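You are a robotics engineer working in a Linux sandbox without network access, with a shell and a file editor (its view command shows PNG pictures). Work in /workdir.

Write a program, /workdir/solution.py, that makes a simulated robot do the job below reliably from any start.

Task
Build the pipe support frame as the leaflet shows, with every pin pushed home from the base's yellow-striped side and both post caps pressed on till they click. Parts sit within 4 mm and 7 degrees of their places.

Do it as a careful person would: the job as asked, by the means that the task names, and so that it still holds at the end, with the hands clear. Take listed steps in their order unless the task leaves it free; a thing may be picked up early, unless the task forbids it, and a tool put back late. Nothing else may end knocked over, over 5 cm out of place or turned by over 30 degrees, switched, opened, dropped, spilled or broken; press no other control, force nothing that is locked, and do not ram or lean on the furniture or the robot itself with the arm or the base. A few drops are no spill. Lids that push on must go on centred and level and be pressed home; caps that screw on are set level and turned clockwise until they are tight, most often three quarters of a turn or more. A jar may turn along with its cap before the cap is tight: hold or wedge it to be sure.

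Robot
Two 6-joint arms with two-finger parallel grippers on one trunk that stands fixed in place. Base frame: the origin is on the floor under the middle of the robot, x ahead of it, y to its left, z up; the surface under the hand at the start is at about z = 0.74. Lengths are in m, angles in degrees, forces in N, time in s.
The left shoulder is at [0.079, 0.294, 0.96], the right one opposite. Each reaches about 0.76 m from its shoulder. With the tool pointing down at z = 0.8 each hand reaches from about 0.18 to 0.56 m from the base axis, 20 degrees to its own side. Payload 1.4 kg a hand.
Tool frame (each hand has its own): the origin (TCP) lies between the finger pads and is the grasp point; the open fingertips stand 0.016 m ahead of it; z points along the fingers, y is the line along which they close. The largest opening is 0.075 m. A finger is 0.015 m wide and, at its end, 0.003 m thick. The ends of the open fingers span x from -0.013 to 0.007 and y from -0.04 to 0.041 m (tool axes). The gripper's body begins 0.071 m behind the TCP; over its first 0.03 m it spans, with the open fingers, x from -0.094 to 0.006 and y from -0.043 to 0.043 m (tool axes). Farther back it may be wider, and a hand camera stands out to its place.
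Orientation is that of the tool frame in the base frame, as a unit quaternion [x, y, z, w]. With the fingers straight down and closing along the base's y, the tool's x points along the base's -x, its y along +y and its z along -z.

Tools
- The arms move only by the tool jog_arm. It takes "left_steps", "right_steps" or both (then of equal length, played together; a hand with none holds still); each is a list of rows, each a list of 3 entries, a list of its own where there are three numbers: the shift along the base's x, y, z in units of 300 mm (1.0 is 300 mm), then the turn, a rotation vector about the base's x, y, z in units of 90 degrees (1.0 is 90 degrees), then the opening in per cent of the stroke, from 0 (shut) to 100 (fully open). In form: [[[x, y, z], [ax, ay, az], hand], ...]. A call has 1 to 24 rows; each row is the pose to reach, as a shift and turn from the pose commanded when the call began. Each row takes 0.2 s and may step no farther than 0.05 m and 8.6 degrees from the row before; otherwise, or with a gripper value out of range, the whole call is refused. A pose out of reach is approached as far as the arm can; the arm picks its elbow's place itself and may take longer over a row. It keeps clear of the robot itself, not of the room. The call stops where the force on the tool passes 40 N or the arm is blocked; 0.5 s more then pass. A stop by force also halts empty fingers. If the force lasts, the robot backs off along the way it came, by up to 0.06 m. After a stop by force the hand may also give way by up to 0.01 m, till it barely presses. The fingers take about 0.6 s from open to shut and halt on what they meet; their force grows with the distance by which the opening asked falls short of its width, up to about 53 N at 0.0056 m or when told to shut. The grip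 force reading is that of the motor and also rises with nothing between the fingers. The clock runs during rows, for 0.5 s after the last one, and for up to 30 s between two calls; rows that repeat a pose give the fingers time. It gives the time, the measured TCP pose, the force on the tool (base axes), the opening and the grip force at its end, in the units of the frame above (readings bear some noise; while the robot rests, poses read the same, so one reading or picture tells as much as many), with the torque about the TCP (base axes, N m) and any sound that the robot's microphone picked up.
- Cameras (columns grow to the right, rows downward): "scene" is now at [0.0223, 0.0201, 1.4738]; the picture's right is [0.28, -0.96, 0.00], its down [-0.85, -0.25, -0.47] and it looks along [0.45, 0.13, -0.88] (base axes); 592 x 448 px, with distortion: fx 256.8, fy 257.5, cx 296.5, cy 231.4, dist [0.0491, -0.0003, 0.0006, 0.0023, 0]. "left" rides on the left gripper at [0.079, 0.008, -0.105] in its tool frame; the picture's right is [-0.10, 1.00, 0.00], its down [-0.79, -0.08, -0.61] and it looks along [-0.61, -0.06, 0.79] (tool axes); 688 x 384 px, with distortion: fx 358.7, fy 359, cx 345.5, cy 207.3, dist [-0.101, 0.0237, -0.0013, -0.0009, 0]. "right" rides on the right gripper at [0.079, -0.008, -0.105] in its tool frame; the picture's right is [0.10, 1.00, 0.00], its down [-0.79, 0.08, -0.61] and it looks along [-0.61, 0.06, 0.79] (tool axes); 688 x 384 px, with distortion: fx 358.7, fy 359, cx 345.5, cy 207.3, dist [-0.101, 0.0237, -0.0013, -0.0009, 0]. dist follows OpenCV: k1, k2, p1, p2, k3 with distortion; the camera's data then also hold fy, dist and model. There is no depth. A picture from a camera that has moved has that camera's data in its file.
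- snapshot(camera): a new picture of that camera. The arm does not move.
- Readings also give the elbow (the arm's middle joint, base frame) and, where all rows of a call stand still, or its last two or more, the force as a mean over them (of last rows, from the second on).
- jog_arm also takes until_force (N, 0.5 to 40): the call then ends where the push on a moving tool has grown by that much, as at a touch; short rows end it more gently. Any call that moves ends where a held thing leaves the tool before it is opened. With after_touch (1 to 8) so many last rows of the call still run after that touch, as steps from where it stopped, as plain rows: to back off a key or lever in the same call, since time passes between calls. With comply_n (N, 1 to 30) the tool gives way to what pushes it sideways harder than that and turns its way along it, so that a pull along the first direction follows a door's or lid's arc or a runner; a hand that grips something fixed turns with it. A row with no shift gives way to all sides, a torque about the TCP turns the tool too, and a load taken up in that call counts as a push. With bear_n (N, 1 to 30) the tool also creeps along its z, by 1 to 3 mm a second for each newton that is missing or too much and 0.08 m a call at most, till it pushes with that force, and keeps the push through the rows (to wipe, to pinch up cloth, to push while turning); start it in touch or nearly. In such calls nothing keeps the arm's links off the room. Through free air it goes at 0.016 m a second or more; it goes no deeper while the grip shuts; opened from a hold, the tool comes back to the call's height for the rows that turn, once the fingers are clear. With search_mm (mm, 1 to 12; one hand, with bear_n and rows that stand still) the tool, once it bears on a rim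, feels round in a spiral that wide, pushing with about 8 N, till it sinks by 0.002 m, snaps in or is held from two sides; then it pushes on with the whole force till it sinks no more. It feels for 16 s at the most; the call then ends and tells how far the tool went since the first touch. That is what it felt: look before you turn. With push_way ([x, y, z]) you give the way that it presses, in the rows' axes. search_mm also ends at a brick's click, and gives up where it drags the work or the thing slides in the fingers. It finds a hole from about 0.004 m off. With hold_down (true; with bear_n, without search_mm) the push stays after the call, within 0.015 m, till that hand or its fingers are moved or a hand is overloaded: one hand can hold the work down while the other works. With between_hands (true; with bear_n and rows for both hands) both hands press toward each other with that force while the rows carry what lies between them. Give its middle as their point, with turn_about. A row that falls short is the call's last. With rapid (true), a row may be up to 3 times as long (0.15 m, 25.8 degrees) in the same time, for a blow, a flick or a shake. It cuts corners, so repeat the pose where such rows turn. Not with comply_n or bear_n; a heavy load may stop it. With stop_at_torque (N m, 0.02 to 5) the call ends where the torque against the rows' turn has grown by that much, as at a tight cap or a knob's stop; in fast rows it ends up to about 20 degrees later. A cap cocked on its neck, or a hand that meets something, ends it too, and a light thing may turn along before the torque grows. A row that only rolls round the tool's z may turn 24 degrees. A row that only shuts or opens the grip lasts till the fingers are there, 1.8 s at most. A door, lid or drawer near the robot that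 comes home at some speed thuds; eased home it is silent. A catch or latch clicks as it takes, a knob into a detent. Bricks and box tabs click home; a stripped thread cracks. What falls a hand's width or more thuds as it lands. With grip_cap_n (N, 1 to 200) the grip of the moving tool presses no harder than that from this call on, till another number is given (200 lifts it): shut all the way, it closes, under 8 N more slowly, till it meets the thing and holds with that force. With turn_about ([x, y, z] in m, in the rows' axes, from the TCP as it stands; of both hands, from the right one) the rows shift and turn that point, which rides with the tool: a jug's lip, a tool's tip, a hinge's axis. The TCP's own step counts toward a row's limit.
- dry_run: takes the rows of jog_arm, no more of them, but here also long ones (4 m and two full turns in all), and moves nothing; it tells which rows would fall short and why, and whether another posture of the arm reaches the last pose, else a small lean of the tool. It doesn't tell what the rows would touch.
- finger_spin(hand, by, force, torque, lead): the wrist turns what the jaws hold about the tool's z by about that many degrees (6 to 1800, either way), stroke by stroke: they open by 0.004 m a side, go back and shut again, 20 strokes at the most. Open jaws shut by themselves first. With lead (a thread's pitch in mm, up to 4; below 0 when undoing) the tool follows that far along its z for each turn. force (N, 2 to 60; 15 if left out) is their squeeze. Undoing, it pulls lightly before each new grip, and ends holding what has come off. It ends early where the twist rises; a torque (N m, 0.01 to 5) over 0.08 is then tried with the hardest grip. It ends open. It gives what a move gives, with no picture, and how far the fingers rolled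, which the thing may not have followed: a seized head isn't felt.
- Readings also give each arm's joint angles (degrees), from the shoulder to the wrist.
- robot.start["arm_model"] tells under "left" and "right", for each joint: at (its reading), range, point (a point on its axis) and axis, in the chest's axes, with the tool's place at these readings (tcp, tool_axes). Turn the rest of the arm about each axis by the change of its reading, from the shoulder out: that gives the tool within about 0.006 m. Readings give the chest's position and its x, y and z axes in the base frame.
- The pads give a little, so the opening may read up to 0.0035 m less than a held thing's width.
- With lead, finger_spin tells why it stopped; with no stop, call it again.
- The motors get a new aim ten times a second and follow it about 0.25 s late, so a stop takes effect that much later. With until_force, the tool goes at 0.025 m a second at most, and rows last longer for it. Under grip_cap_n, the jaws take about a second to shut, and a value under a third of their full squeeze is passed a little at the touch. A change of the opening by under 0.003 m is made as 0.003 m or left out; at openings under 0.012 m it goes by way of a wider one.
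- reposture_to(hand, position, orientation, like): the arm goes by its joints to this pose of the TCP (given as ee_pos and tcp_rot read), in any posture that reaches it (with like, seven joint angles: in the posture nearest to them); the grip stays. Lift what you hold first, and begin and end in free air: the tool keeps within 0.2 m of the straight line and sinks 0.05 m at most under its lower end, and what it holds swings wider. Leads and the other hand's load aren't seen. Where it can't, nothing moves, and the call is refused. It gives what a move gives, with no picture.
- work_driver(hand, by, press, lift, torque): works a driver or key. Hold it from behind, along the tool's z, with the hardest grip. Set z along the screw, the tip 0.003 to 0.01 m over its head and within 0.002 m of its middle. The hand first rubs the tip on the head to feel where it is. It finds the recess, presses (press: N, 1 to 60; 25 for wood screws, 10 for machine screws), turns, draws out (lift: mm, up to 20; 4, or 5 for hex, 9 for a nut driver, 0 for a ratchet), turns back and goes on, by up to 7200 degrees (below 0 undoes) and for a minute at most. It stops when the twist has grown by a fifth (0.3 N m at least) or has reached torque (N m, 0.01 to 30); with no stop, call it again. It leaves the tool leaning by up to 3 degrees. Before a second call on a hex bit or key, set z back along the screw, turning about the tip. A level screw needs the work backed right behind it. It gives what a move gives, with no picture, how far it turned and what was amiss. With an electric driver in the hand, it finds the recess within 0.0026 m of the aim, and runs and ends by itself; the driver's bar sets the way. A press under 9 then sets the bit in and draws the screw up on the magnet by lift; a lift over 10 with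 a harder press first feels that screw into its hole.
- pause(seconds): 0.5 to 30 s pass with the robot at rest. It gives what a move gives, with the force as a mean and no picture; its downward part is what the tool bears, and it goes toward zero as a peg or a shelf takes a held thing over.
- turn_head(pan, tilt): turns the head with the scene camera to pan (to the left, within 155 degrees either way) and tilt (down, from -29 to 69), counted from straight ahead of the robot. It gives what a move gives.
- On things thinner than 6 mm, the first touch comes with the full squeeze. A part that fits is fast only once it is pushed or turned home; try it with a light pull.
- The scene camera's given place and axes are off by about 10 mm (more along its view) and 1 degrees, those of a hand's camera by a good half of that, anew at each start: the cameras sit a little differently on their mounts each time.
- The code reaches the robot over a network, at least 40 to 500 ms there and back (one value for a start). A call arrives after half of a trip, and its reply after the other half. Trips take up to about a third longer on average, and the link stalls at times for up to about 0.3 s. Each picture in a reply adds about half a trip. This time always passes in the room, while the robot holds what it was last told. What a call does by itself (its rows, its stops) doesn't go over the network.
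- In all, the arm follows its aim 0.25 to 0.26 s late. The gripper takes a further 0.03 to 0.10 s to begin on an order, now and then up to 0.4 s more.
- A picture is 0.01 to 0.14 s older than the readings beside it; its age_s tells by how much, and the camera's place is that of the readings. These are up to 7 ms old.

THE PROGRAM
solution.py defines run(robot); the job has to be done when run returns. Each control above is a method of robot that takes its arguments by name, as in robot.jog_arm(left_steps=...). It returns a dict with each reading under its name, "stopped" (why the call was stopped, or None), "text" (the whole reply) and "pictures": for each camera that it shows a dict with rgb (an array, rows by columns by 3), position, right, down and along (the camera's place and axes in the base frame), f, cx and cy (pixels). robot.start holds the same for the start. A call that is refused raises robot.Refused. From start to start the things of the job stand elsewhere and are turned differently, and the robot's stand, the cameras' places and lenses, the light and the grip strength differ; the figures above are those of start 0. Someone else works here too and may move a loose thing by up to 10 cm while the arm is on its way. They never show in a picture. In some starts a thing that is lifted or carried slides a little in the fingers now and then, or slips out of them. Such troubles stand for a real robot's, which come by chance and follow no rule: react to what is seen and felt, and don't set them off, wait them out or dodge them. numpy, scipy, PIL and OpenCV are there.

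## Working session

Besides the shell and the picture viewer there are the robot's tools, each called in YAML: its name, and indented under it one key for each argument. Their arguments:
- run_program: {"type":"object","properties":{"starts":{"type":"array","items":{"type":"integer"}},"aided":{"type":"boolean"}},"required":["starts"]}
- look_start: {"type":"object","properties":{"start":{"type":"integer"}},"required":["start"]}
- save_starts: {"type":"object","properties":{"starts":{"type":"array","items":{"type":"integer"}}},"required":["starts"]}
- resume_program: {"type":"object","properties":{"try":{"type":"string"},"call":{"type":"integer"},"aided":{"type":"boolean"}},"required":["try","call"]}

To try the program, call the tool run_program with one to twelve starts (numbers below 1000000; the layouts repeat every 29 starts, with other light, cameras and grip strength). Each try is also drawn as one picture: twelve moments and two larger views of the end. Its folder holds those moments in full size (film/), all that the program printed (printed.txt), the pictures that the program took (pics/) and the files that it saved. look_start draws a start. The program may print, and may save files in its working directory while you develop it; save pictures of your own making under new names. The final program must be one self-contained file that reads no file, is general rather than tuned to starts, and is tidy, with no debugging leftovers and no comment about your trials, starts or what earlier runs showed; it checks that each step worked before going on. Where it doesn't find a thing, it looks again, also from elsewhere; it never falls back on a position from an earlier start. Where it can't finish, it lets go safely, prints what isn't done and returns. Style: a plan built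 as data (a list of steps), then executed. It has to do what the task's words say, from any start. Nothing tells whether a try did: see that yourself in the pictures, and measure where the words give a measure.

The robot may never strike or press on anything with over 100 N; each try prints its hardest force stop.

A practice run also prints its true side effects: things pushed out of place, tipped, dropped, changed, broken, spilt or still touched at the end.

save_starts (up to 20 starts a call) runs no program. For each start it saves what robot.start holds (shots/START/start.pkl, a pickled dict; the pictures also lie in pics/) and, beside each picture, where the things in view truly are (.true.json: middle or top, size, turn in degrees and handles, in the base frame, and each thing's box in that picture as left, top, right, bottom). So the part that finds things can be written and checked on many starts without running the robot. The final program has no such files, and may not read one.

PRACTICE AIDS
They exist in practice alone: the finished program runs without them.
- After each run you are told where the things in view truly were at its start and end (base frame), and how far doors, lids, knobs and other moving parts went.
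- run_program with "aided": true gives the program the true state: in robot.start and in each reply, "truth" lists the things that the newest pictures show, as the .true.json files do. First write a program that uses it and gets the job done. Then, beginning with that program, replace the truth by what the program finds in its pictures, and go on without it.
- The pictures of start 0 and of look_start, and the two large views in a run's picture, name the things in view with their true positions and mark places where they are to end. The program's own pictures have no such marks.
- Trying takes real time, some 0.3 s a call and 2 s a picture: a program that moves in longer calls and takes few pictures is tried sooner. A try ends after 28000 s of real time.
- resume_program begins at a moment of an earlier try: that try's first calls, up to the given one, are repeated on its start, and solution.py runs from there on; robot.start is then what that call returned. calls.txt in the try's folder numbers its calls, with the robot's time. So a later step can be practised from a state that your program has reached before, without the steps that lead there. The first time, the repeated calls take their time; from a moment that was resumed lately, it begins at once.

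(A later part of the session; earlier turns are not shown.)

run_program:
  starts: [491,492,493,494,495,496,497,498,499,500,501,502]
  aided: false

```text
start 491: the program ran to its end; ended at 1702 s after 1052 calls; force stops 0; side effects: none; picture: runs/062_start491/film.png
truly, at the start (base frame, m): frame base middle [0.527, 0.061, 0.768], turned -77.0 degrees; frame post middle [0.524, 0.42, 0.835], turned -166.0 degrees; frame pin middle [0.438, 0.432, 0.763], turned -90.0 degrees; frame pin middle [0.438, 0.38, 0.763], turned -90.0 degrees; frame pin middle [0.438, 0.328, 0.763], turned -90.0 degrees; frame crossbar middle [0.307, 0.361, 0.755], turned -99.0 degrees; pipe cradle middle [0.471, 0.253, 0.755], turned 108.0 degrees; frame post middle [0.399, 0.072, 0.835], turned -45.0 degrees; frame pin middle [0.438, -0.168, 0.763], turned -90.0 degrees; frame pin middle [0.438, -0.22, 0.763], turned -90.0 degrees; frame pin middle [0.438, -0.272, 0.763], turned -90.0 degrees; frame crossbar middle [0.337, -0.195, 0.755], turned 82.0 degrees; pipe cradle middle [0.597, -0.306, 0.755], turned -48.0 degrees; post cap middle [0.652, 0.437, 0.751], turned -125.0 degrees; post cap middle [0.42, -0.327, 0.751], turned -86.0 degrees
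truly, at the end (base frame, m): frame base middle [0.438, 0.107, 0.768], turned -98.0 degrees; frame post middle [0.424, 0.008, 0.847], turned 172.0 degrees; frame pin middle [0.412, 0.01, 0.782], turned -107.0 degrees; frame pin middle [0.444, 0.207, 0.816], turned -98.0 degrees; frame pin middle [0.439, 0.207, 0.782], turned -100.0 degrees; frame crossbar middle [0.438, 0.107, 0.836], turned -98.0 degrees; pipe cradle middle [0.439, 0.105, 0.924], turned -97.0 degrees; frame post middle [0.451, 0.206, 0.847], turned -8.0 degrees; frame pin middle [0.417, 0.009, 0.816], turned -97.0 degrees; frame pin middle [0.444, 0.207, 0.886], turned -98.0 degrees; frame pin middle [0.417, 0.009, 0.886], turned -97.0 degrees; frame crossbar middle [0.438, 0.106, 0.906], turned 82.0 degrees; pipe cradle middle [0.439, 0.107, 0.854], turned -98.0 degrees; post cap middle [0.451, 0.206, 0.945], turned -98.0 degrees; post cap middle [0.424, 0.008, 0.945], turned -98.0 degrees; lock bolt middle [0.362, 0.644, 0.772], turned -90.0 degrees
fit the cradle on the upper crossbar: stopped in row 6 (left hand): the held thing left the tool; the commanded pose is now the measured one
The frame is built.

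start 492: the program ran to its end; ended at 1354 s after 965 calls; force stops 0; side effects: none; picture: runs/062_start492/film.png
truly, at the start (base frame, m): frame base middle [0.449, -0.049, 0.768], turned -87.0 degrees; frame post middle [0.528, 0.381, 0.835], turned 81.0 degrees; frame pin middle [0.338, 0.332, 0.763], turned -90.0 degrees; frame pin middle [0.338, 0.28, 0.763], turned -90.0 degrees; frame pin middle [0.338, 0.228, 0.763], turned -90.0 degrees; frame crossbar middle [0.222, 0.147, 0.755], turned -83.0 degrees; pipe cradle middle [0.199, 0.385, 0.755], turned 143.0 degrees; frame post middle [0.344, -0.181, 0.835], turned -74.0 degrees; frame pin middle [0.338, -0.268, 0.763], turned -90.0 degrees; frame pin middle [0.338, -0.32, 0.763], turned -90.0 degrees; frame pin middle [0.338, -0.372, 0.763], turned -90.0 degrees; frame crossbar middle [0.203, -0.318, 0.755], turned -96.0 degrees; pipe cradle middle [0.328, -0.056, 0.755], turned -5.0 degrees; post cap middle [0.355, 0.456, 0.751], turned -109.0 degrees; post cap middle [0.503, -0.326, 0.751], turned -3.0 degrees; leaflet middle [0.668, 0.086, 0.873], turned -84.0 degrees
truly, at the end (base frame, m): frame base middle [0.449, -0.049, 0.768], turned -87.0 degrees; frame post middle [0.454, -0.15, 0.847], turned 3.0 degrees; frame pin middle [0.437, 0.05, 0.886], turned -86.0 degrees; frame pin middle [0.437, 0.05, 0.816], turned -86.0 degrees; frame pin middle [0.432, 0.05, 0.782], turned -95.0 degrees; frame crossbar middle [0.449, -0.05, 0.836], turned 93.0 degrees; pipe cradle middle [0.45, -0.051, 0.924], turned -87.0 degrees; frame post middle [0.445, 0.051, 0.847], turned -177.0 degrees; frame pin middle [0.441, -0.15, 0.782], turned -86.0 degrees; frame pin middle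 [0.447, -0.15, 0.816], turned -88.0 degrees; frame pin middle [0.446, -0.15, 0.886], turned -88.0 degrees; frame crossbar middle [0.45, -0.05, 0.906], turned -87.0 degrees; pipe cradle middle [0.451, -0.05, 0.854], turned -87.0 degrees; post cap middle [0.445, 0.051, 0.945], turned 3.0 degrees; post cap middle [0.454, -0.15, 0.945], turned 3.0 degrees; lock bolt middle [0.262, 0.544, 0.772], turned -90.0 degrees
fit the lower crossbar: a bar isn't where it was
The frame is built.

start 493: the program ran to its end; ended at 1763 s after 1064 calls; force stops 0; side effects: none; picture: runs/062_start493/film.png
truly, at the start (base frame, m): frame base middle [0.395, 0.111, 0.768], turned -85.0 degrees; frame post middle [0.61, 0.325, 0.835], turned -10.0 degrees; frame pin middle [0.338, 0.432, 0.763], turned -90.0 degrees; frame pin middle [0.338, 0.38, 0.763], turned -90.0 degrees; frame pin middle [0.338, 0.328, 0.763], turned -90.0 degrees; frame crossbar middle [0.22, 0.391, 0.755], turned -92.0 degrees; pipe cradle middle [0.5, 0.008, 0.755], turned -98.0 degrees; frame post middle [0.277, 0.049, 0.835], turned -22.0 degrees; frame pin middle [0.338, -0.168, 0.763], turned -90.0 degrees; frame pin middle [0.338, -0.22, 0.763], turned -90.0 degrees; frame pin middle [0.338, -0.272, 0.763], turned -90.0 degrees; frame crossbar middle [0.192, -0.169, 0.755], turned -87.0 degrees; pipe cradle middle [0.494, -0.285, 0.755], turned 135.0 degrees; post cap middle [0.512, 0.415, 0.751], turned 144.0 degrees; post cap middle [0.291, -0.072, 0.751], turned 92.0 degrees; leaflet middle [0.689, 0.051, 0.873], turned -99.0 degrees
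truly, at the end (base frame, m): frame base middle [0.439, 0.109, 0.768], turned -100.0 degrees; frame post middle [0.455, 0.207, 0.847], turned -10.0 degrees; frame pin middle [0.415, 0.011, 0.886], turned -100.0 degrees; frame pin middle [0.415, 0.011, 0.816], turned -100.0 degrees; frame pin middle [0.448, 0.208, 0.886], turned -99.0 degrees; frame crossbar middle [0.439, 0.108, 0.836], turned -100.0 degrees; pipe cradle middle [0.44, 0.108, 0.854], turned 81.0 degrees; frame post middle [0.422, 0.01, 0.847], turned -10.0 degrees; frame pin middle [0.409, 0.012, 0.781], turned -91.0 degrees; frame pin middle [0.442, 0.21, 0.781], turned -93.0 degrees; frame pin middle [0.448, 0.208, 0.816], turned -98.0 degrees; frame crossbar middle [0.439, 0.109, 0.906], turned -100.0 degrees; pipe cradle middle [0.44, 0.109, 0.924], turned -100.0 degrees; post cap middle [0.455, 0.207, 0.945], turned -99.0 degrees; post cap middle [0.422, 0.01, 0.945], turned 170.0 degrees; lock bolt middle [0.262, 0.644, 0.772], turned -90.0 degrees
The frame is built.

start 494: the program ran to its end; ended at 1385 s after 841 calls; force stops 0; side effects: none; picture: runs/062_start494/film.png
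truly, at the start (base frame, m): frame base middle [0.417, -0.109, 0.768], turned -158.0 degrees; frame post middle [0.427, 0.079, 0.835], turned 35.0 degrees; frame pin middle [0.388, 0.282, 0.763], turned -90.0 degrees; frame pin middle [0.388, 0.23, 0.763], turned -90.0 degrees; frame pin middle [0.388, 0.178, 0.763], turned -90.0 degrees; frame crossbar middle [0.282, 0.24, 0.755], turned -98.0 degrees; pipe cradle middle [0.539, 0.371, 0.755], turned -119.0 degrees; frame post middle [0.614, -0.356, 0.835], turned 147.0 degrees; frame pin middle [0.388, -0.318, 0.763], turned -90.0 degrees; frame pin middle [0.388, -0.37, 0.763], turned -90.0 degrees; frame pin middle [0.388, -0.422, 0.763], turned -90.0 degrees; frame crossbar middle [0.272, -0.376, 0.755], turned -90.0 degrees; pipe cradle middle [0.538, -0.418, 0.755], turned 120.0 degrees; post cap middle [0.332, 0.037, 0.751], turned 132.0 degrees; post cap middle [0.61, -0.42, 0.751], turned 115.0 degrees
truly, at the end (base frame, m): frame base middle [0.447, -0.103, 0.768], turned -86.0 degrees; frame post middle [0.44, -0.003, 0.847], turned 94.0 degrees; frame pin middle [0.433, -0.004, 0.816], turned -87.0 degrees; frame pin middle [0.433, -0.003, 0.886], turned -86.0 degrees; frame pin middle [0.428, -0.005, 0.782], turned -87.0 degrees; frame crossbar middle [0.447, -0.103, 0.906], turned -86.0 degrees; pipe cradle middle [0.447, -0.104, 0.924], turned 93.0 degrees; frame post middle [0.453, -0.203, 0.847], turned -176.0 degrees; frame pin middle [0.441, -0.203, 0.782], turned -85.0 degrees; frame pin middle [0.446, -0.203, 0.816], turned -86.0 degrees; frame pin middle [0.445, -0.204, 0.886], turned -85.0 degrees; frame crossbar middle [0.447, -0.104, 0.836], turned 94.0 degrees; pipe cradle middle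 [0.448, -0.104, 0.854], turned 94.0 degrees; post cap middle [0.44, -0.003, 0.945], turned -86.0 degrees; post cap middle [0.453, -0.203, 0.945], turned -86.0 degrees; lock bolt middle [0.312, 0.494, 0.772], turned -90.0 degrees
set the base up with its striped side to the robot: the base hasn't reached its place
The frame is built.

start 495: the program ran to its end; ended at 1800 s after 1103 calls; force stops 0; side effects: none; picture: runs/062_start495/film.png
truly, at the start (base frame, m): frame base middle [0.401, -0.056, 0.768], turned -172.0 degrees; frame post middle [0.261, 0.175, 0.835], turned 101.0 degrees; frame pin middle [0.388, 0.282, 0.763], turned -90.0 degrees; frame pin middle [0.388, 0.23, 0.763], turned -90.0 degrees; frame pin middle [0.388, 0.178, 0.763], turned -90.0 degrees; frame crossbar middle [0.428, 0.083, 0.755], turned -167.0 degrees; pipe cradle middle [0.497, 0.425, 0.755], turned -54.0 degrees; frame post middle [0.485, -0.458, 0.835], turned 26.0 degrees; frame pin middle [0.388, -0.318, 0.763], turned -90.0 degrees; frame pin middle [0.388, -0.37, 0.763], turned -90.0 degrees; frame pin middle [0.388, -0.422, 0.763], turned -90.0 degrees; frame crossbar middle [0.275, -0.385, 0.755], turned -103.0 degrees; pipe cradle middle [0.684, -0.269, 0.755], turned 26.0 degrees; post cap middle [0.58, 0.269, 0.751], turned -116.0 degrees; post cap middle [0.396, -0.206, 0.751], turned 180.0 degrees; leaflet middle [0.687, 0.0, 0.873], turned -84.0 degrees
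truly, at the end (base frame, m): frame base middle [0.45, -0.106, 0.768], turned -84.0 degrees; frame post middle [0.44, -0.007, 0.847], turned 96.0 degrees; frame pin middle [0.454, -0.207, 0.886], turned -84.0 degrees; frame pin middle [0.432, -0.008, 0.886], turned -83.0 degrees; frame pin middle [0.427, -0.008, 0.782], turned -82.0 degrees; frame crossbar middle [0.451, -0.107, 0.906], turned 96.0 degrees; pipe cradle middle [0.452, -0.107, 0.854], turned -84.0 degrees; frame post middle [0.461, -0.206, 0.847], turned 6.0 degrees; frame pin middle [0.432, -0.008, 0.816], turned -84.0 degrees; frame pin middle [0.449, -0.207, 0.782], turned -83.0 degrees; frame pin middle [0.454, -0.207, 0.816], turned -84.0 degrees; frame crossbar middle [0.451, -0.107, 0.836], turned 96.0 degrees; pipe cradle middle [0.452, -0.106, 0.924], turned 95.0 degrees; post cap middle [0.461, -0.206, 0.945], turned -174.0 degrees; post cap middle [0.44, -0.007, 0.945], turned -84.0 degrees; lock bolt middle [0.312, 0.494, 0.772], turned -90.0 degrees
fit the cap on the left post: the cap on the left post doesn't sit in its place
The frame is built.

start 496: the program ran to its end; ended at 1564 s after 1121 calls; force stops 0; side effects: none; picture: runs/062_start496/film.png
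truly, at the start (base frame, m): frame base middle [0.396, -0.06, 0.768], turned -177.0 degrees; frame post middle [0.406, 0.112, 0.835], turned -54.0 degrees; frame pin middle [0.338, 0.282, 0.763], turned -90.0 degrees; frame pin middle [0.338, 0.23, 0.763], turned -90.0 degrees; frame pin middle [0.338, 0.178, 0.763], turned -90.0 degrees; frame crossbar middle [0.212, 0.237, 0.755], turned -104.0 degrees; pipe cradle middle [0.559, 0.386, 0.755], turned 43.0 degrees; frame post middle [0.497, -0.391, 0.835], turned -138.0 degrees; frame pin middle [0.338, -0.318, 0.763], turned -90.0 degrees; frame pin middle [0.338, -0.37, 0.763], turned -90.0 degrees; frame pin middle [0.338, -0.422, 0.763], turned -90.0 degrees; frame crossbar middle [0.212, -0.317, 0.755], turned -90.0 degrees; pipe cradle middle [0.632, -0.381, 0.755], turned 155.0 degrees; post cap middle [0.599, 0.209, 0.751], turned 120.0 degrees; post cap middle [0.514, -0.163, 0.751], turned 118.0 degrees; leaflet middle [0.674, -0.085, 0.873], turned -95.0 degrees
truly, at the end (base frame, m): frame base middle [0.452, -0.101, 0.768], turned -83.0 degrees; frame post middle [0.44, -0.002, 0.847], turned -83.0 degrees; frame pin middle [0.433, -0.003, 0.886], turned -83.0 degrees; frame pin middle [0.432, -0.002, 0.816], turned -84.0 degrees; frame pin middle [0.428, -0.003, 0.782], turned -91.0 degrees; frame crossbar middle [0.452, -0.102, 0.906], turned 97.0 degrees; pipe cradle middle [0.453, -0.102, 0.924], turned -83.0 degrees; frame post middle [0.464, -0.201, 0.847], turned -83.0 degrees; frame pin middle [0.457, -0.202, 0.816], turned -83.0 degrees; frame pin middle [0.451, -0.202, 0.781], turned -75.0 degrees; frame pin middle [0.456, -0.202, 0.886], turned -82.0 degrees; frame crossbar middle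 [0.452, -0.101, 0.836], turned 97.0 degrees; pipe cradle middle [0.453, -0.101, 0.854], turned 97.0 degrees; post cap middle [0.44, -0.002, 0.945], turned 97.0 degrees; post cap middle [0.464, -0.201, 0.945], turned 7.0 degrees; lock bolt middle [0.262, 0.494, 0.772], turned -90.0 degrees
The frame is built.

start 497: the program ran to its end; ended at 1377 s after 980 calls; force stops 0; side effects: none; picture: runs/062_start497/film.png
truly, at the start (base frame, m): frame base middle [0.453, 0.024, 0.768], turned -125.0 degrees; frame post middle [0.426, 0.203, 0.835], turned 171.0 degrees; frame pin middle [0.388, 0.382, 0.763], turned -90.0 degrees; frame pin middle [0.388, 0.33, 0.763], turned -90.0 degrees; frame pin middle [0.388, 0.278, 0.763], turned -90.0 degrees; frame crossbar middle [0.257, 0.221, 0.755], turned -85.0 degrees; pipe cradle middle [0.586, 0.355, 0.755], turned -30.0 degrees; frame post middle [0.472, -0.158, 0.835], turned 65.0 degrees; frame pin middle [0.388, -0.218, 0.763], turned -90.0 degrees; frame pin middle [0.388, -0.27, 0.763], turned -90.0 degrees; frame pin middle [0.388, -0.322, 0.763], turned -90.0 degrees; frame crossbar middle [0.251, -0.204, 0.755], turned -97.0 degrees; pipe cradle middle [0.469, -0.4, 0.755], turned -113.0 degrees; post cap middle [0.508, 0.359, 0.751], turned -25.0 degrees; post cap middle [0.308, -0.374, 0.751], turned -152.0 degrees
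truly, at the end (base frame, m): frame base middle [0.446, 0.062, 0.768], turned -97.0 degrees; frame post middle [0.457, 0.161, 0.847], turned 173.0 degrees; frame pin middle [0.444, 0.163, 0.781], turned -104.0 degrees; frame pin middle [0.449, 0.161, 0.816], turned -97.0 degrees; frame pin middle [0.449, 0.162, 0.886], turned -99.0 degrees; frame crossbar middle [0.446, 0.062, 0.836], turned -97.0 degrees; pipe cradle middle [0.447, 0.062, 0.854], turned -96.0 degrees; frame post middle [0.434, -0.038, 0.847], turned 83.0 degrees; frame pin middle [0.422, -0.036, 0.782], turned -95.0 degrees; frame pin middle [0.426, -0.037, 0.886], turned -95.0 degrees; frame pin middle [0.427, -0.037, 0.816], turned -95.0 degrees; frame crossbar middle [0.446, 0.062, 0.906], turned -97.0 degrees; pipe cradle middle [0.447, 0.063, 0.924], turned -97.0 degrees; post cap middle [0.457, 0.161, 0.945], turned -97.0 degrees; post cap middle [0.434, -0.038, 0.945], turned -7.0 degrees; lock bolt middle [0.312, 0.594, 0.772], turned -90.0 degrees
The frame is built.

start 498: the program ran to its end; ended at 1572 s after 1156 calls; force stops 0; side effects: none; picture: runs/062_start498/film.png
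truly, at the start (base frame, m): frame base middle [0.371, 0.042, 0.768], turned -88.0 degrees; frame post middle [0.253, -0.049, 0.835], turned 22.0 degrees; frame pin middle [0.338, 0.382, 0.763], turned -90.0 degrees; frame pin middle [0.338, 0.33, 0.763], turned -90.0 degrees; frame pin middle [0.338, 0.278, 0.763], turned -90.0 degrees; frame crossbar middle [0.212, 0.308, 0.755], turned -82.0 degrees; pipe cradle middle [0.484, 0.444, 0.755], turned -131.0 degrees; frame post middle [0.51, -0.057, 0.835], turned -84.0 degrees; frame pin middle [0.338, -0.218, 0.763], turned -90.0 degrees; frame pin middle [0.338, -0.27, 0.763], turned -90.0 degrees; frame pin middle [0.338, -0.322, 0.763], turned -90.0 degrees; frame crossbar middle [0.215, -0.23, 0.755], turned -84.0 degrees; pipe cradle middle [0.605, -0.357, 0.755], turned -59.0 degrees; post cap middle [0.576, 0.376, 0.751], turned 32.0 degrees; post cap middle [0.438, -0.297, 0.751], turned 160.0 degrees; leaflet middle [0.69, 0.105, 0.873], turned -96.0 degrees
truly, at the end (base frame, m): frame base middle [0.447, 0.062, 0.768], turned -98.0 degrees; frame post middle [0.46, 0.161, 0.847], turned -8.0 degrees; frame pin middle [0.426, -0.036, 0.886], turned -98.0 degrees; frame pin middle [0.452, 0.162, 0.886], turned -98.0 degrees; frame pin middle [0.452, 0.161, 0.816], turned -98.0 degrees; frame crossbar middle [0.447, 0.062, 0.906], turned -98.0 degrees; pipe cradle middle [0.448, 0.062, 0.854], turned -98.0 degrees; frame post middle [0.433, -0.037, 0.847], turned -8.0 degrees; frame pin middle [0.448, 0.163, 0.782], turned -91.0 degrees; frame pin middle [0.42, -0.035, 0.782], turned -90.0 degrees; frame pin middle [0.425, -0.036, 0.816], turned -98.0 degrees; frame crossbar middle [0.447, 0.062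, 0.836], turned -98.0 degrees; pipe cradle middle [0.447, 0.062, 0.924], turned 82.0 degrees; post cap middle [0.46, 0.161, 0.945], turned -7.0 degrees; post cap middle [0.433, -0.037, 0.945], turned -98.0 degrees; lock bolt middle [0.262, 0.594, 0.772], turned -90.0 degrees
The frame is built.

start 499: the program ran to its end; ended at 1442 s after 1024 calls; force stops 0; side effects: none; picture: runs/062_start499/film.png
truly, at the start (base frame, m): frame base middle [0.434, -0.081, 0.768], turned -99.0 degrees; frame post middle [0.547, 0.02, 0.835], turned 37.0 degrees; frame pin middle [0.388, 0.282, 0.763], turned -90.0 degrees; frame pin middle [0.388, 0.23, 0.763], turned -90.0 degrees; frame pin middle [0.388, 0.178, 0.763], turned -90.0 degrees; frame crossbar middle [0.248, 0.097, 0.755], turned -99.0 degrees; pipe cradle middle [0.544, 0.277, 0.755], turned 2.0 degrees; frame post middle [0.554, -0.187, 0.835], turned 140.0 degrees; frame pin middle [0.388, -0.318, 0.763], turned -90.0 degrees; frame pin middle [0.388, -0.37, 0.763], turned -90.0 degrees; frame pin middle [0.388, -0.422, 0.763], turned -90.0 degrees; frame crossbar middle [0.264, -0.356, 0.755], turned -74.0 degrees; pipe cradle middle [0.443, -0.494, 0.755], turned 2.0 degrees; post cap middle [0.607, 0.156, 0.751], turned 178.0 degrees; lock bolt middle [0.312, 0.494, 0.772], turned -90.0 degrees; lock bolt middle [0.378, 0.494, 0.772], turned -90.0 degrees
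truly, at the end (base frame, m): frame base middle [0.439, -0.1, 0.768], turned -80.0 degrees; frame post middle [0.423, -0.002, 0.847], turned 100.0 degrees; frame pin middle [0.449, -0.201, 0.886], turned -81.0 degrees; frame pin middle [0.415, -0.003, 0.886], turned -80.0 degrees; frame pin middle [0.415, -0.002, 0.816], turned -80.0 degrees; frame crossbar middle [0.44, -0.101, 0.906], turned 100.0 degrees; pipe cradle middle [0.44, -0.101, 0.924], turned -80.0 degrees; frame post middle [0.456, -0.199, 0.847], turned 99.0 degrees; frame pin middle [0.448, -0.2, 0.816], turned -79.0 degrees; frame pin middle [0.41, -0.004, 0.782], turned -81.0 degrees; frame pin middle [0.443, -0.201, 0.782], turned -79.0 degrees; frame crossbar middle [0.44, -0.101, 0.836], turned -80.0 degrees; pipe cradle middle [0.441, -0.101, 0.854], turned 100.0 degrees; post cap middle [0.456, -0.199, 0.945], turned 99.0 degrees; post cap middle [0.423, -0.002, 0.945], turned -80.0 degrees; lock bolt middle [0.312, 0.494, 0.772], turned -90.0 degrees
The frame is built.

start 500: the program ran to its end; ended at 1809 s after 1035 calls; force stops 0; side effects: none; picture: runs/062_start500/film.png
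truly, at the start (base frame, m): frame base middle [0.504, 0.014, 0.768], turned 134.0 degrees; frame post middle [0.519, 0.473, 0.835], turned 145.0 degrees; frame pin middle [0.438, 0.332, 0.763], turned -90.0 degrees; frame pin middle [0.438, 0.28, 0.763], turned -90.0 degrees; frame pin middle [0.438, 0.228, 0.763], turned -90.0 degrees; frame crossbar middle [0.286, 0.287, 0.755], turned -92.0 degrees; pipe cradle middle [0.62, 0.375, 0.755], turned 131.0 degrees; frame post middle [0.577, -0.342, 0.835], turned 106.0 degrees; frame pin middle [0.438, -0.268, 0.763], turned -90.0 degrees; frame pin middle [0.438, -0.32, 0.763], turned -90.0 degrees; frame pin middle [0.438, -0.372, 0.763], turned -90.0 degrees; frame crossbar middle [0.405, -0.177, 0.755], turned 179.0 degrees; pipe cradle middle [0.537, -0.431, 0.755], turned 56.0 degrees; post cap middle [0.407, 0.429, 0.751], turned 152.0 degrees; post cap middle [0.594, -0.177, 0.751], turned -49.0 degrees
truly, at the end (base frame, m): frame base middle [0.449, -0.055, 0.768], turned -84.0 degrees; frame post middle [0.459, -0.154, 0.847], turned 5.0 degrees; frame pin middle [0.452, -0.155, 0.886], turned -84.0 degrees; frame pin middle [0.433, 0.043, 0.886], turned -84.0 degrees; frame pin middle [0.451, -0.156, 0.816], turned -85.0 degrees; frame crossbar middle [0.45, -0.055, 0.906], turned -85.0 degrees; pipe cradle middle [0.45, -0.055, 0.924], turned 95.0 degrees; frame post middle [0.44, 0.044, 0.847], turned 95.0 degrees; frame pin middle [0.432, 0.044, 0.816], turned -85.0 degrees; frame pin middle [0.446, -0.156, 0.782], turned -83.0 degrees; frame pin middle [0.428, 0.043, 0.782], turned -83.0 degrees; frame crossbar middle [0.45, -0.055, 0.836], turned 95.0 degrees; pipe cradle middle [0.45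, -0.055, 0.854], turned 95.0 degrees; post cap middle [0.44, 0.044, 0.945], turned -175.0 degrees; post cap middle [0.459, -0.154, 0.945], turned 95.0 degrees; lock bolt middle [0.362, 0.544, 0.772], turned -90.0 degrees
The frame is built.

start 501: the program ran to its end; ended at 209 s after 76 calls; force stops 0; side effects: none; picture: runs/062_start501/film.png
truly, at the start (base frame, m): frame base middle [0.357, -0.011, 0.768], turned -107.0 degrees; frame post middle [0.629, 0.226, 0.835], turned -159.0 degrees; frame pin middle [0.338, 0.332, 0.763], turned -90.0 degrees; frame pin middle [0.338, 0.28, 0.763], turned -90.0 degrees; frame pin middle [0.338, 0.228, 0.763], turned -90.0 degrees; frame crossbar middle [0.22, 0.294, 0.755], turned -79.0 degrees; pipe cradle middle [0.426, 0.465, 0.755], turned -161.0 degrees; frame post middle [0.581, -0.376, 0.835], turned 105.0 degrees; frame pin middle [0.338, -0.268, 0.763], turned -90.0 degrees; frame pin middle [0.338, -0.32, 0.763], turned -90.0 degrees; frame pin middle [0.338, -0.372, 0.763], turned -90.0 degrees; frame crossbar middle [0.218, -0.312, 0.755], turned -79.0 degrees; pipe cradle middle [0.481, -0.419, 0.755], turned -145.0 degrees; post cap middle [0.317, 0.396, 0.751], turned -83.0 degrees; post cap middle [0.46, -0.336, 0.751], turned 93.0 degrees; leaflet middle [0.633, -0.121, 0.873], turned -89.0 degrees
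truly, at the end (base frame, m): frame base middle [0.357, -0.011, 0.768], turned -107.0 degrees; frame post middle [0.629, 0.226, 0.835], turned -159.0 degrees; frame pin middle [0.338, 0.332, 0.763], turned -90.0 degrees; frame pin middle [0.338, 0.28, 0.763], turned -90.0 degrees; frame pin middle [0.338, 0.228, 0.763], turned -90.0 degrees; frame crossbar middle [0.22, 0.294, 0.755], turned -79.0 degrees; pipe cradle middle [0.426, 0.465, 0.755], turned -161.0 degrees; frame post middle [0.581, -0.376, 0.835], turned 105.0 degrees; frame pin middle [0.338, -0.268, 0.763], turned -90.0 degrees; frame pin middle [0.338, -0.32, 0.763], turned -90.0 degrees; frame pin middle [0.338, -0.372, 0.763], turned -90.0 degrees; frame crossbar middle [0.218, -0.312, 0.755], turned -79.0 degrees; pipe cradle middle [0.481, -0.419, 0.755], turned -145.0 degrees; post cap middle [0.317, 0.396, 0.751], turned -83.0 degrees; post cap middle [0.46, -0.336, 0.751], turned 93.0 degrees; lock bolt middle [0.262, 0.544, 0.772], turned -90.0 degrees
set the base up with its striped side to the robot: the hands can't bring the base into place
set the base up with its striped side to the robot: the hands can't bring the base into place
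set the base up with its striped side to the robot: the hands can't bring the base into place
set the base up with its striped side to the robot: the hands can't bring the base into place
set the base up with its striped side to the robot: the hands can't bring the base into place
set the base up with its striped side to the robot: the hands can't bring the base into place
set the base up with its striped side to the robot: the hands can't bring the base into place
set the base up with its striped side to the robot: the hands can't bring the base into place
Not done: set the base up with its striped side to the robot; fit the left post; fit the right post; fit the pin at 30 mm in the left post; fit the pin at 30 mm in the right post; fit the pin at 65 mm in the left post; fit the pin at 65 mm in the right post; fit the lower crossbar; fit the cradle on the lower crossbar; fit the pin at 135 mm in the left post; fit the pin at 135 mm in the right post; fit the upper crossbar; fit the cradle on the upper crossbar; fit the cap on the left post; fit the cap on the right post; check the pin at 30 mm in the left post; check the pin at 30 mm in the right post; check the pin at 65 mm in the left post; check the pin at 65 mm in the right post; check the pin at 135 mm in the left post; check the pin at 135 mm in the right post; check the cradle on the lower crossbar; check the cradle on the upper crossbar; clear the hands

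start 502: the program ran to its end; ended at 1818 s after 1185 calls; force stops 0; side effects: none; picture: runs/062_start502/film.png
truly, at the start (base frame, m): frame base middle [0.349, 0.084, 0.768], turned -15.0 degrees; frame post middle [0.432, 0.416, 0.835], turned -177.0 degrees; frame pin middle [0.338, 0.382, 0.763], turned -90.0 degrees; frame pin middle [0.338, 0.33, 0.763], turned -90.0 degrees; frame pin middle [0.338, 0.278, 0.763], turned -90.0 degrees; frame crossbar middle [0.234, 0.312, 0.755], turned -90.0 degrees; pipe cradle middle [0.493, 0.427, 0.755], turned -114.0 degrees; frame post middle [0.643, -0.369, 0.835], turned 165.0 degrees; frame pin middle [0.338, -0.218, 0.763], turned -90.0 degrees; frame pin middle [0.338, -0.27, 0.763], turned -90.0 degrees; frame pin middle [0.338, -0.322, 0.763], turned -90.0 degrees; frame crossbar middle [0.212, -0.255, 0.755], turned -84.0 degrees; pipe cradle middle [0.451, -0.297, 0.755], turned 18.0 degrees; post cap middle [0.541, 0.246, 0.751], turned 113.0 degrees; post cap middle [0.31, -0.065, 0.751], turned -167.0 degrees; leaflet middle [0.643, -0.011, 0.873], turned -87.0 degrees
truly, at the end (base frame, m): frame base middle [0.448, 0.064, 0.768], turned -98.0 degrees; frame post middle [0.461, 0.164, 0.847], turned -8.0 degrees; frame pin middle [0.427, -0.033, 0.886], turned -100.0 degrees; frame pin middle [0.454, 0.165, 0.886], turned -97.0 degrees; frame pin middle [0.454, 0.164, 0.816], turned -98.0 degrees; frame crossbar middle [0.448, 0.064, 0.836], turned 82.0 degrees; pipe cradle middle [0.448, 0.064, 0.854], turned -98.0 degrees; frame post middle [0.434, -0.035, 0.847], turned -98.0 degrees; frame pin middle [0.421, -0.033, 0.782], turned -91.0 degrees; frame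 pin middle [0.427, -0.034, 0.816], turned -98.0 degrees; frame pin middle [0.448, 0.166, 0.781], turned -97.0 degrees; frame crossbar middle [0.448, 0.064, 0.906], turned -98.0 degrees; pipe cradle middle [0.448, 0.065, 0.924], turned 82.0 degrees; post cap middle [0.434, -0.035, 0.945], turned 172.0 degrees; post cap middle [0.461, 0.164, 0.945], turned 83.0 degrees; lock bolt middle [0.262, 0.594, 0.772], turned -90.0 degrees
fit the upper crossbar: stopped in row 7 (right hand): the held thing left the tool; the commanded pose is now the measured one
fit the upper crossbar: a bar isn't where it was
fit the cap on the left post: the cap on the left post doesn't sit in its place
The frame is built.
```

View /workdir/runs/062_start501/film.png

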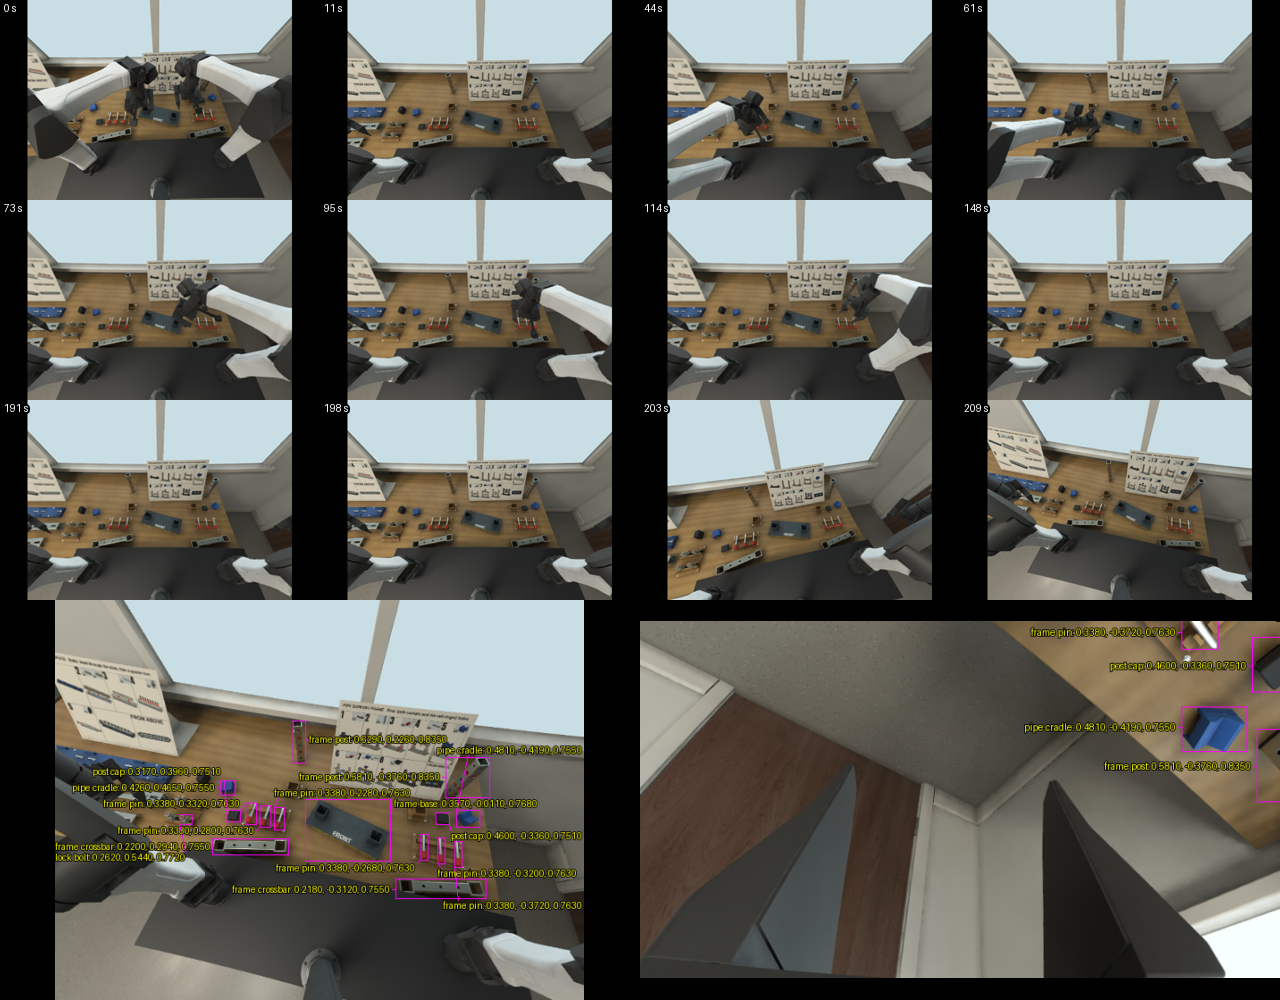

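```bash
cd /workdir; cat tools/dv; echo ----; cat tools/res.py; echo ----; cat tools/rl.py; echo ----; ls tools; ls runs/062_start501 runs/062_start501/pics | head -80
```

```text
#!/bin/bash
cd /workdir; tools/build.sh tools/tail.py tools/svlog.py tools/svrep.py "$@"; tools/py -c "compile(open('solution.py').read(),'s','exec')"
----

# ---- resume from a dumped state: RES=(run, n) set in a file after this one
class _U(pickle.Unpickler):
    def persistent_load(s,i):
        if i.startswith('S:'): return SHAPES[i[2:]]
        if i.startswith('C:'): return globals()[i[2:]]
        return (lambda p:np.ones(p.shape[:-1],bool)) if i=='lambda' else None
def revive(robot):
    builder,_=_U(open(f'/workdir/runs/{RES[0]}/state_{RES[1]}.pkl','rb')).load()
    bench=builder.bench; bench.robot=robot; BENCH.append(bench); BUILDER.append(builder)
    builder.tight=getattr(builder,'tight',False)
    for t in bench.things: t.lie=getattr(t,'lie',None)
    for s in builder.slots: s.tried_by=getattr(s,'tried_by',Counter())
    import json
    sv=Surveyor(bench)
    for c,arm in (('scene',None),('left',bench.arms[0]),('right',bench.arms[1])):
        d=__import__('glob').glob(f'/workdir/runs/*_{RES[0].split("_")[1]}/pics/000_{c}.json'); d=sorted(d)[0][:-5]
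        sv.casts[arm]=colour_cast(Picture(dict(json.load(open(d+'.json')),rgb=cv2.imread(d+'.png')[...,::-1]),arm))
    return builder,sv
def go_on(robot):
    builder,sv=revive(robot); plan=make_plan(builder,sv); setbacks=(Setback,robot.Refused)
    first=next((5+i for i,s in enumerate(builder.slots) if not s.part),5+len(builder.slots))
    builder.let_go(); sv.look_round()
    for index,step in enumerate(plan[first:RES[2] if len(RES)>2 else None],first):
        if not attempt(step,setbacks):
            attempt(plan[-1],setbacks); print('Not done: '+step.name); return
    print('The frame is built.')
_run=go_on
----
import sys,pickle,glob,numpy as np
sys.path.insert(0,'/workdir/tools')
from dev import *
np.set_printoptions(precision=1,suppress=True,linewidth=200)
def load(run):
    d=glob.glob(f'/workdir/runs/{int(run):03d}_*')[0] if '_' not in str(run) else '/workdir/runs/'+run
    return pickle.load(open(d+'/log.pkl','rb'))
def rd(r,n): return pose(r[n+'_ee_pos'],Rotation.from_quat(r[n+'_tcp_rot']).as_matrix())
import dev
class _U(pickle.Unpickler):
    def persistent_load(s,i):
        if i.startswith('S:'): return SHAPES[i[2:]]
        if i.startswith('C:'): return getattr(dev,i[2:])
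        return (lambda p:np.ones(p.shape[:-1],bool)) if i=='lambda' else None
def state(run,n):
    B,loc=_U(open(f'/workdir/runs/{run}/state_{n}.pkl','rb')).load()
    B.tight=getattr(B,'tight',False)
    for t in B.bench.things: t.lie=getattr(t,'lie',None)
    for s in B.slots: s.tried_by=getattr(s,'tried_by',Counter())
    return B,loc
def plan_view(bench,extra=(),pts=(),name='a'):
    S=900; im=np.full((int(.85*S),int(1.5*S),3),255,np.uint8); px=lambda p:np.c_[(.75-p[:,1])*S,(.9-p[:,0])*S].astype(np.int32)
    def dr(bodies,col,t=1):
        for P,bulk in bodies:
            for b in bulk: cv2.polylines(im,[cv2.convexHull(px(apply(P,list(itertools.product(*b)))))],True,col,t)
    dr(extra,(200,200,255)); dr([(np.eye(4),ROOM[:1])]+bench.keep_out,(150,150,150)); dr(bench.bodies(bench.things),(0,0,0),2)
    for p in pts: cv2.circle(im,tuple(px(np.array([p]))[0].tolist()),3,(0,160,0),-1)
    cv2.imwrite(f'/workdir/view/{name}.png',cv2.resize(im,None,fx=.7,fy=.7,interpolation=cv2.INTER_AREA))
def fresh(b):
    for a in b.bench.arms: a.parking=shift(0.16,0.5*a.side,1.0)@tool_turn(60*a.side,10)
    return b
def sighting_at(b,L,i):
    """sighting of logged snapshot call i (1-based) with the arms as they stood then"""
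    C=L['calls']; bench=b.bench; r=[c[2] for c in C[:i] if 'left_ee_pos' in c[2]][-1]
    for a in bench.arms: a.take_in(r); a.command=a.joints
    name=C[i-1][1]['camera']; arm={'scene':None,'left':bench.arms[0],'right':bench.arms[1]}[name]
    p=Picture(C[i-1][2]['pictures'][name],arm); bench.lenses[name]=p
    if arm:
        for t in bench.things:
            if t.credit>0 and t.kind!='leaflet': bench.measure(p,t)
    sv=Surveyor(bench); sv.upset=True; sv.casts[arm]=colour_cast(p); return sv,sv.sight(p)
----
aided.py
build.sh
cal1.py
cal2.py
cal3.py
crop.py
dev.py
dims.py
dims2.py
dims3.py
dims4.py
drop.py
dry.py
dv
ed.py
explib.py
fetch.py
fing.py
flip.py
fo.py
fv.py
jl.py
kin.py
lay.py
lg.py
lint.py
mc.py
mk.sh
mont.py
moved.py
n
old_70_build.txt
py
res.py
rl.py
rp.py
scn.py
show.py
sim.py
stiff.py
sv.py
svlog.py
svonly.py
svrep.py
t1.py
t2.py
t3.py
t4.py
tail.py
top.py
runs/062_start501:
calls.txt
film
film.png
pics
printed.txt
solution.py

runs/062_start501/pics:
000_left.json
000_left.png
000_right.json
000_right.png
000_scene.json
000_scene.png
008_scene.json
008_scene.png
011_left.json
011_left.png
013_left.json
013_left.png
016_left.json
016_left.png
020_left.json
020_left.png
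023_left.json
023_left.png
028_left.json
028_left.png
036_right.json
036_right.png
038_right.json
038_right.png
042_right.json
042_right.png
045_right.json
045_right.png
049_right.json
049_right.png
052_right.json
052_right.png
054_right.json
054_right.png
058_right.json
058_right.png
060_right.json
060_right.png
063_right.json
063_right.png
065_right.json
065_right.png
068_right.json
068_right.png
070_right.json
070_right.png
074_left.json
074_left.png
077_left.json
077_left.png
079_left.json
079_left.png
083_scene.json
083_scene.png
085_scene.json
085_scene.png
087_scene.json
087_scene.png
089_scene.json
089_scene.png
091_scene.json
091_scene.png
093_scene.json
093_scene.png
095_scene.json
095_scene.png
```

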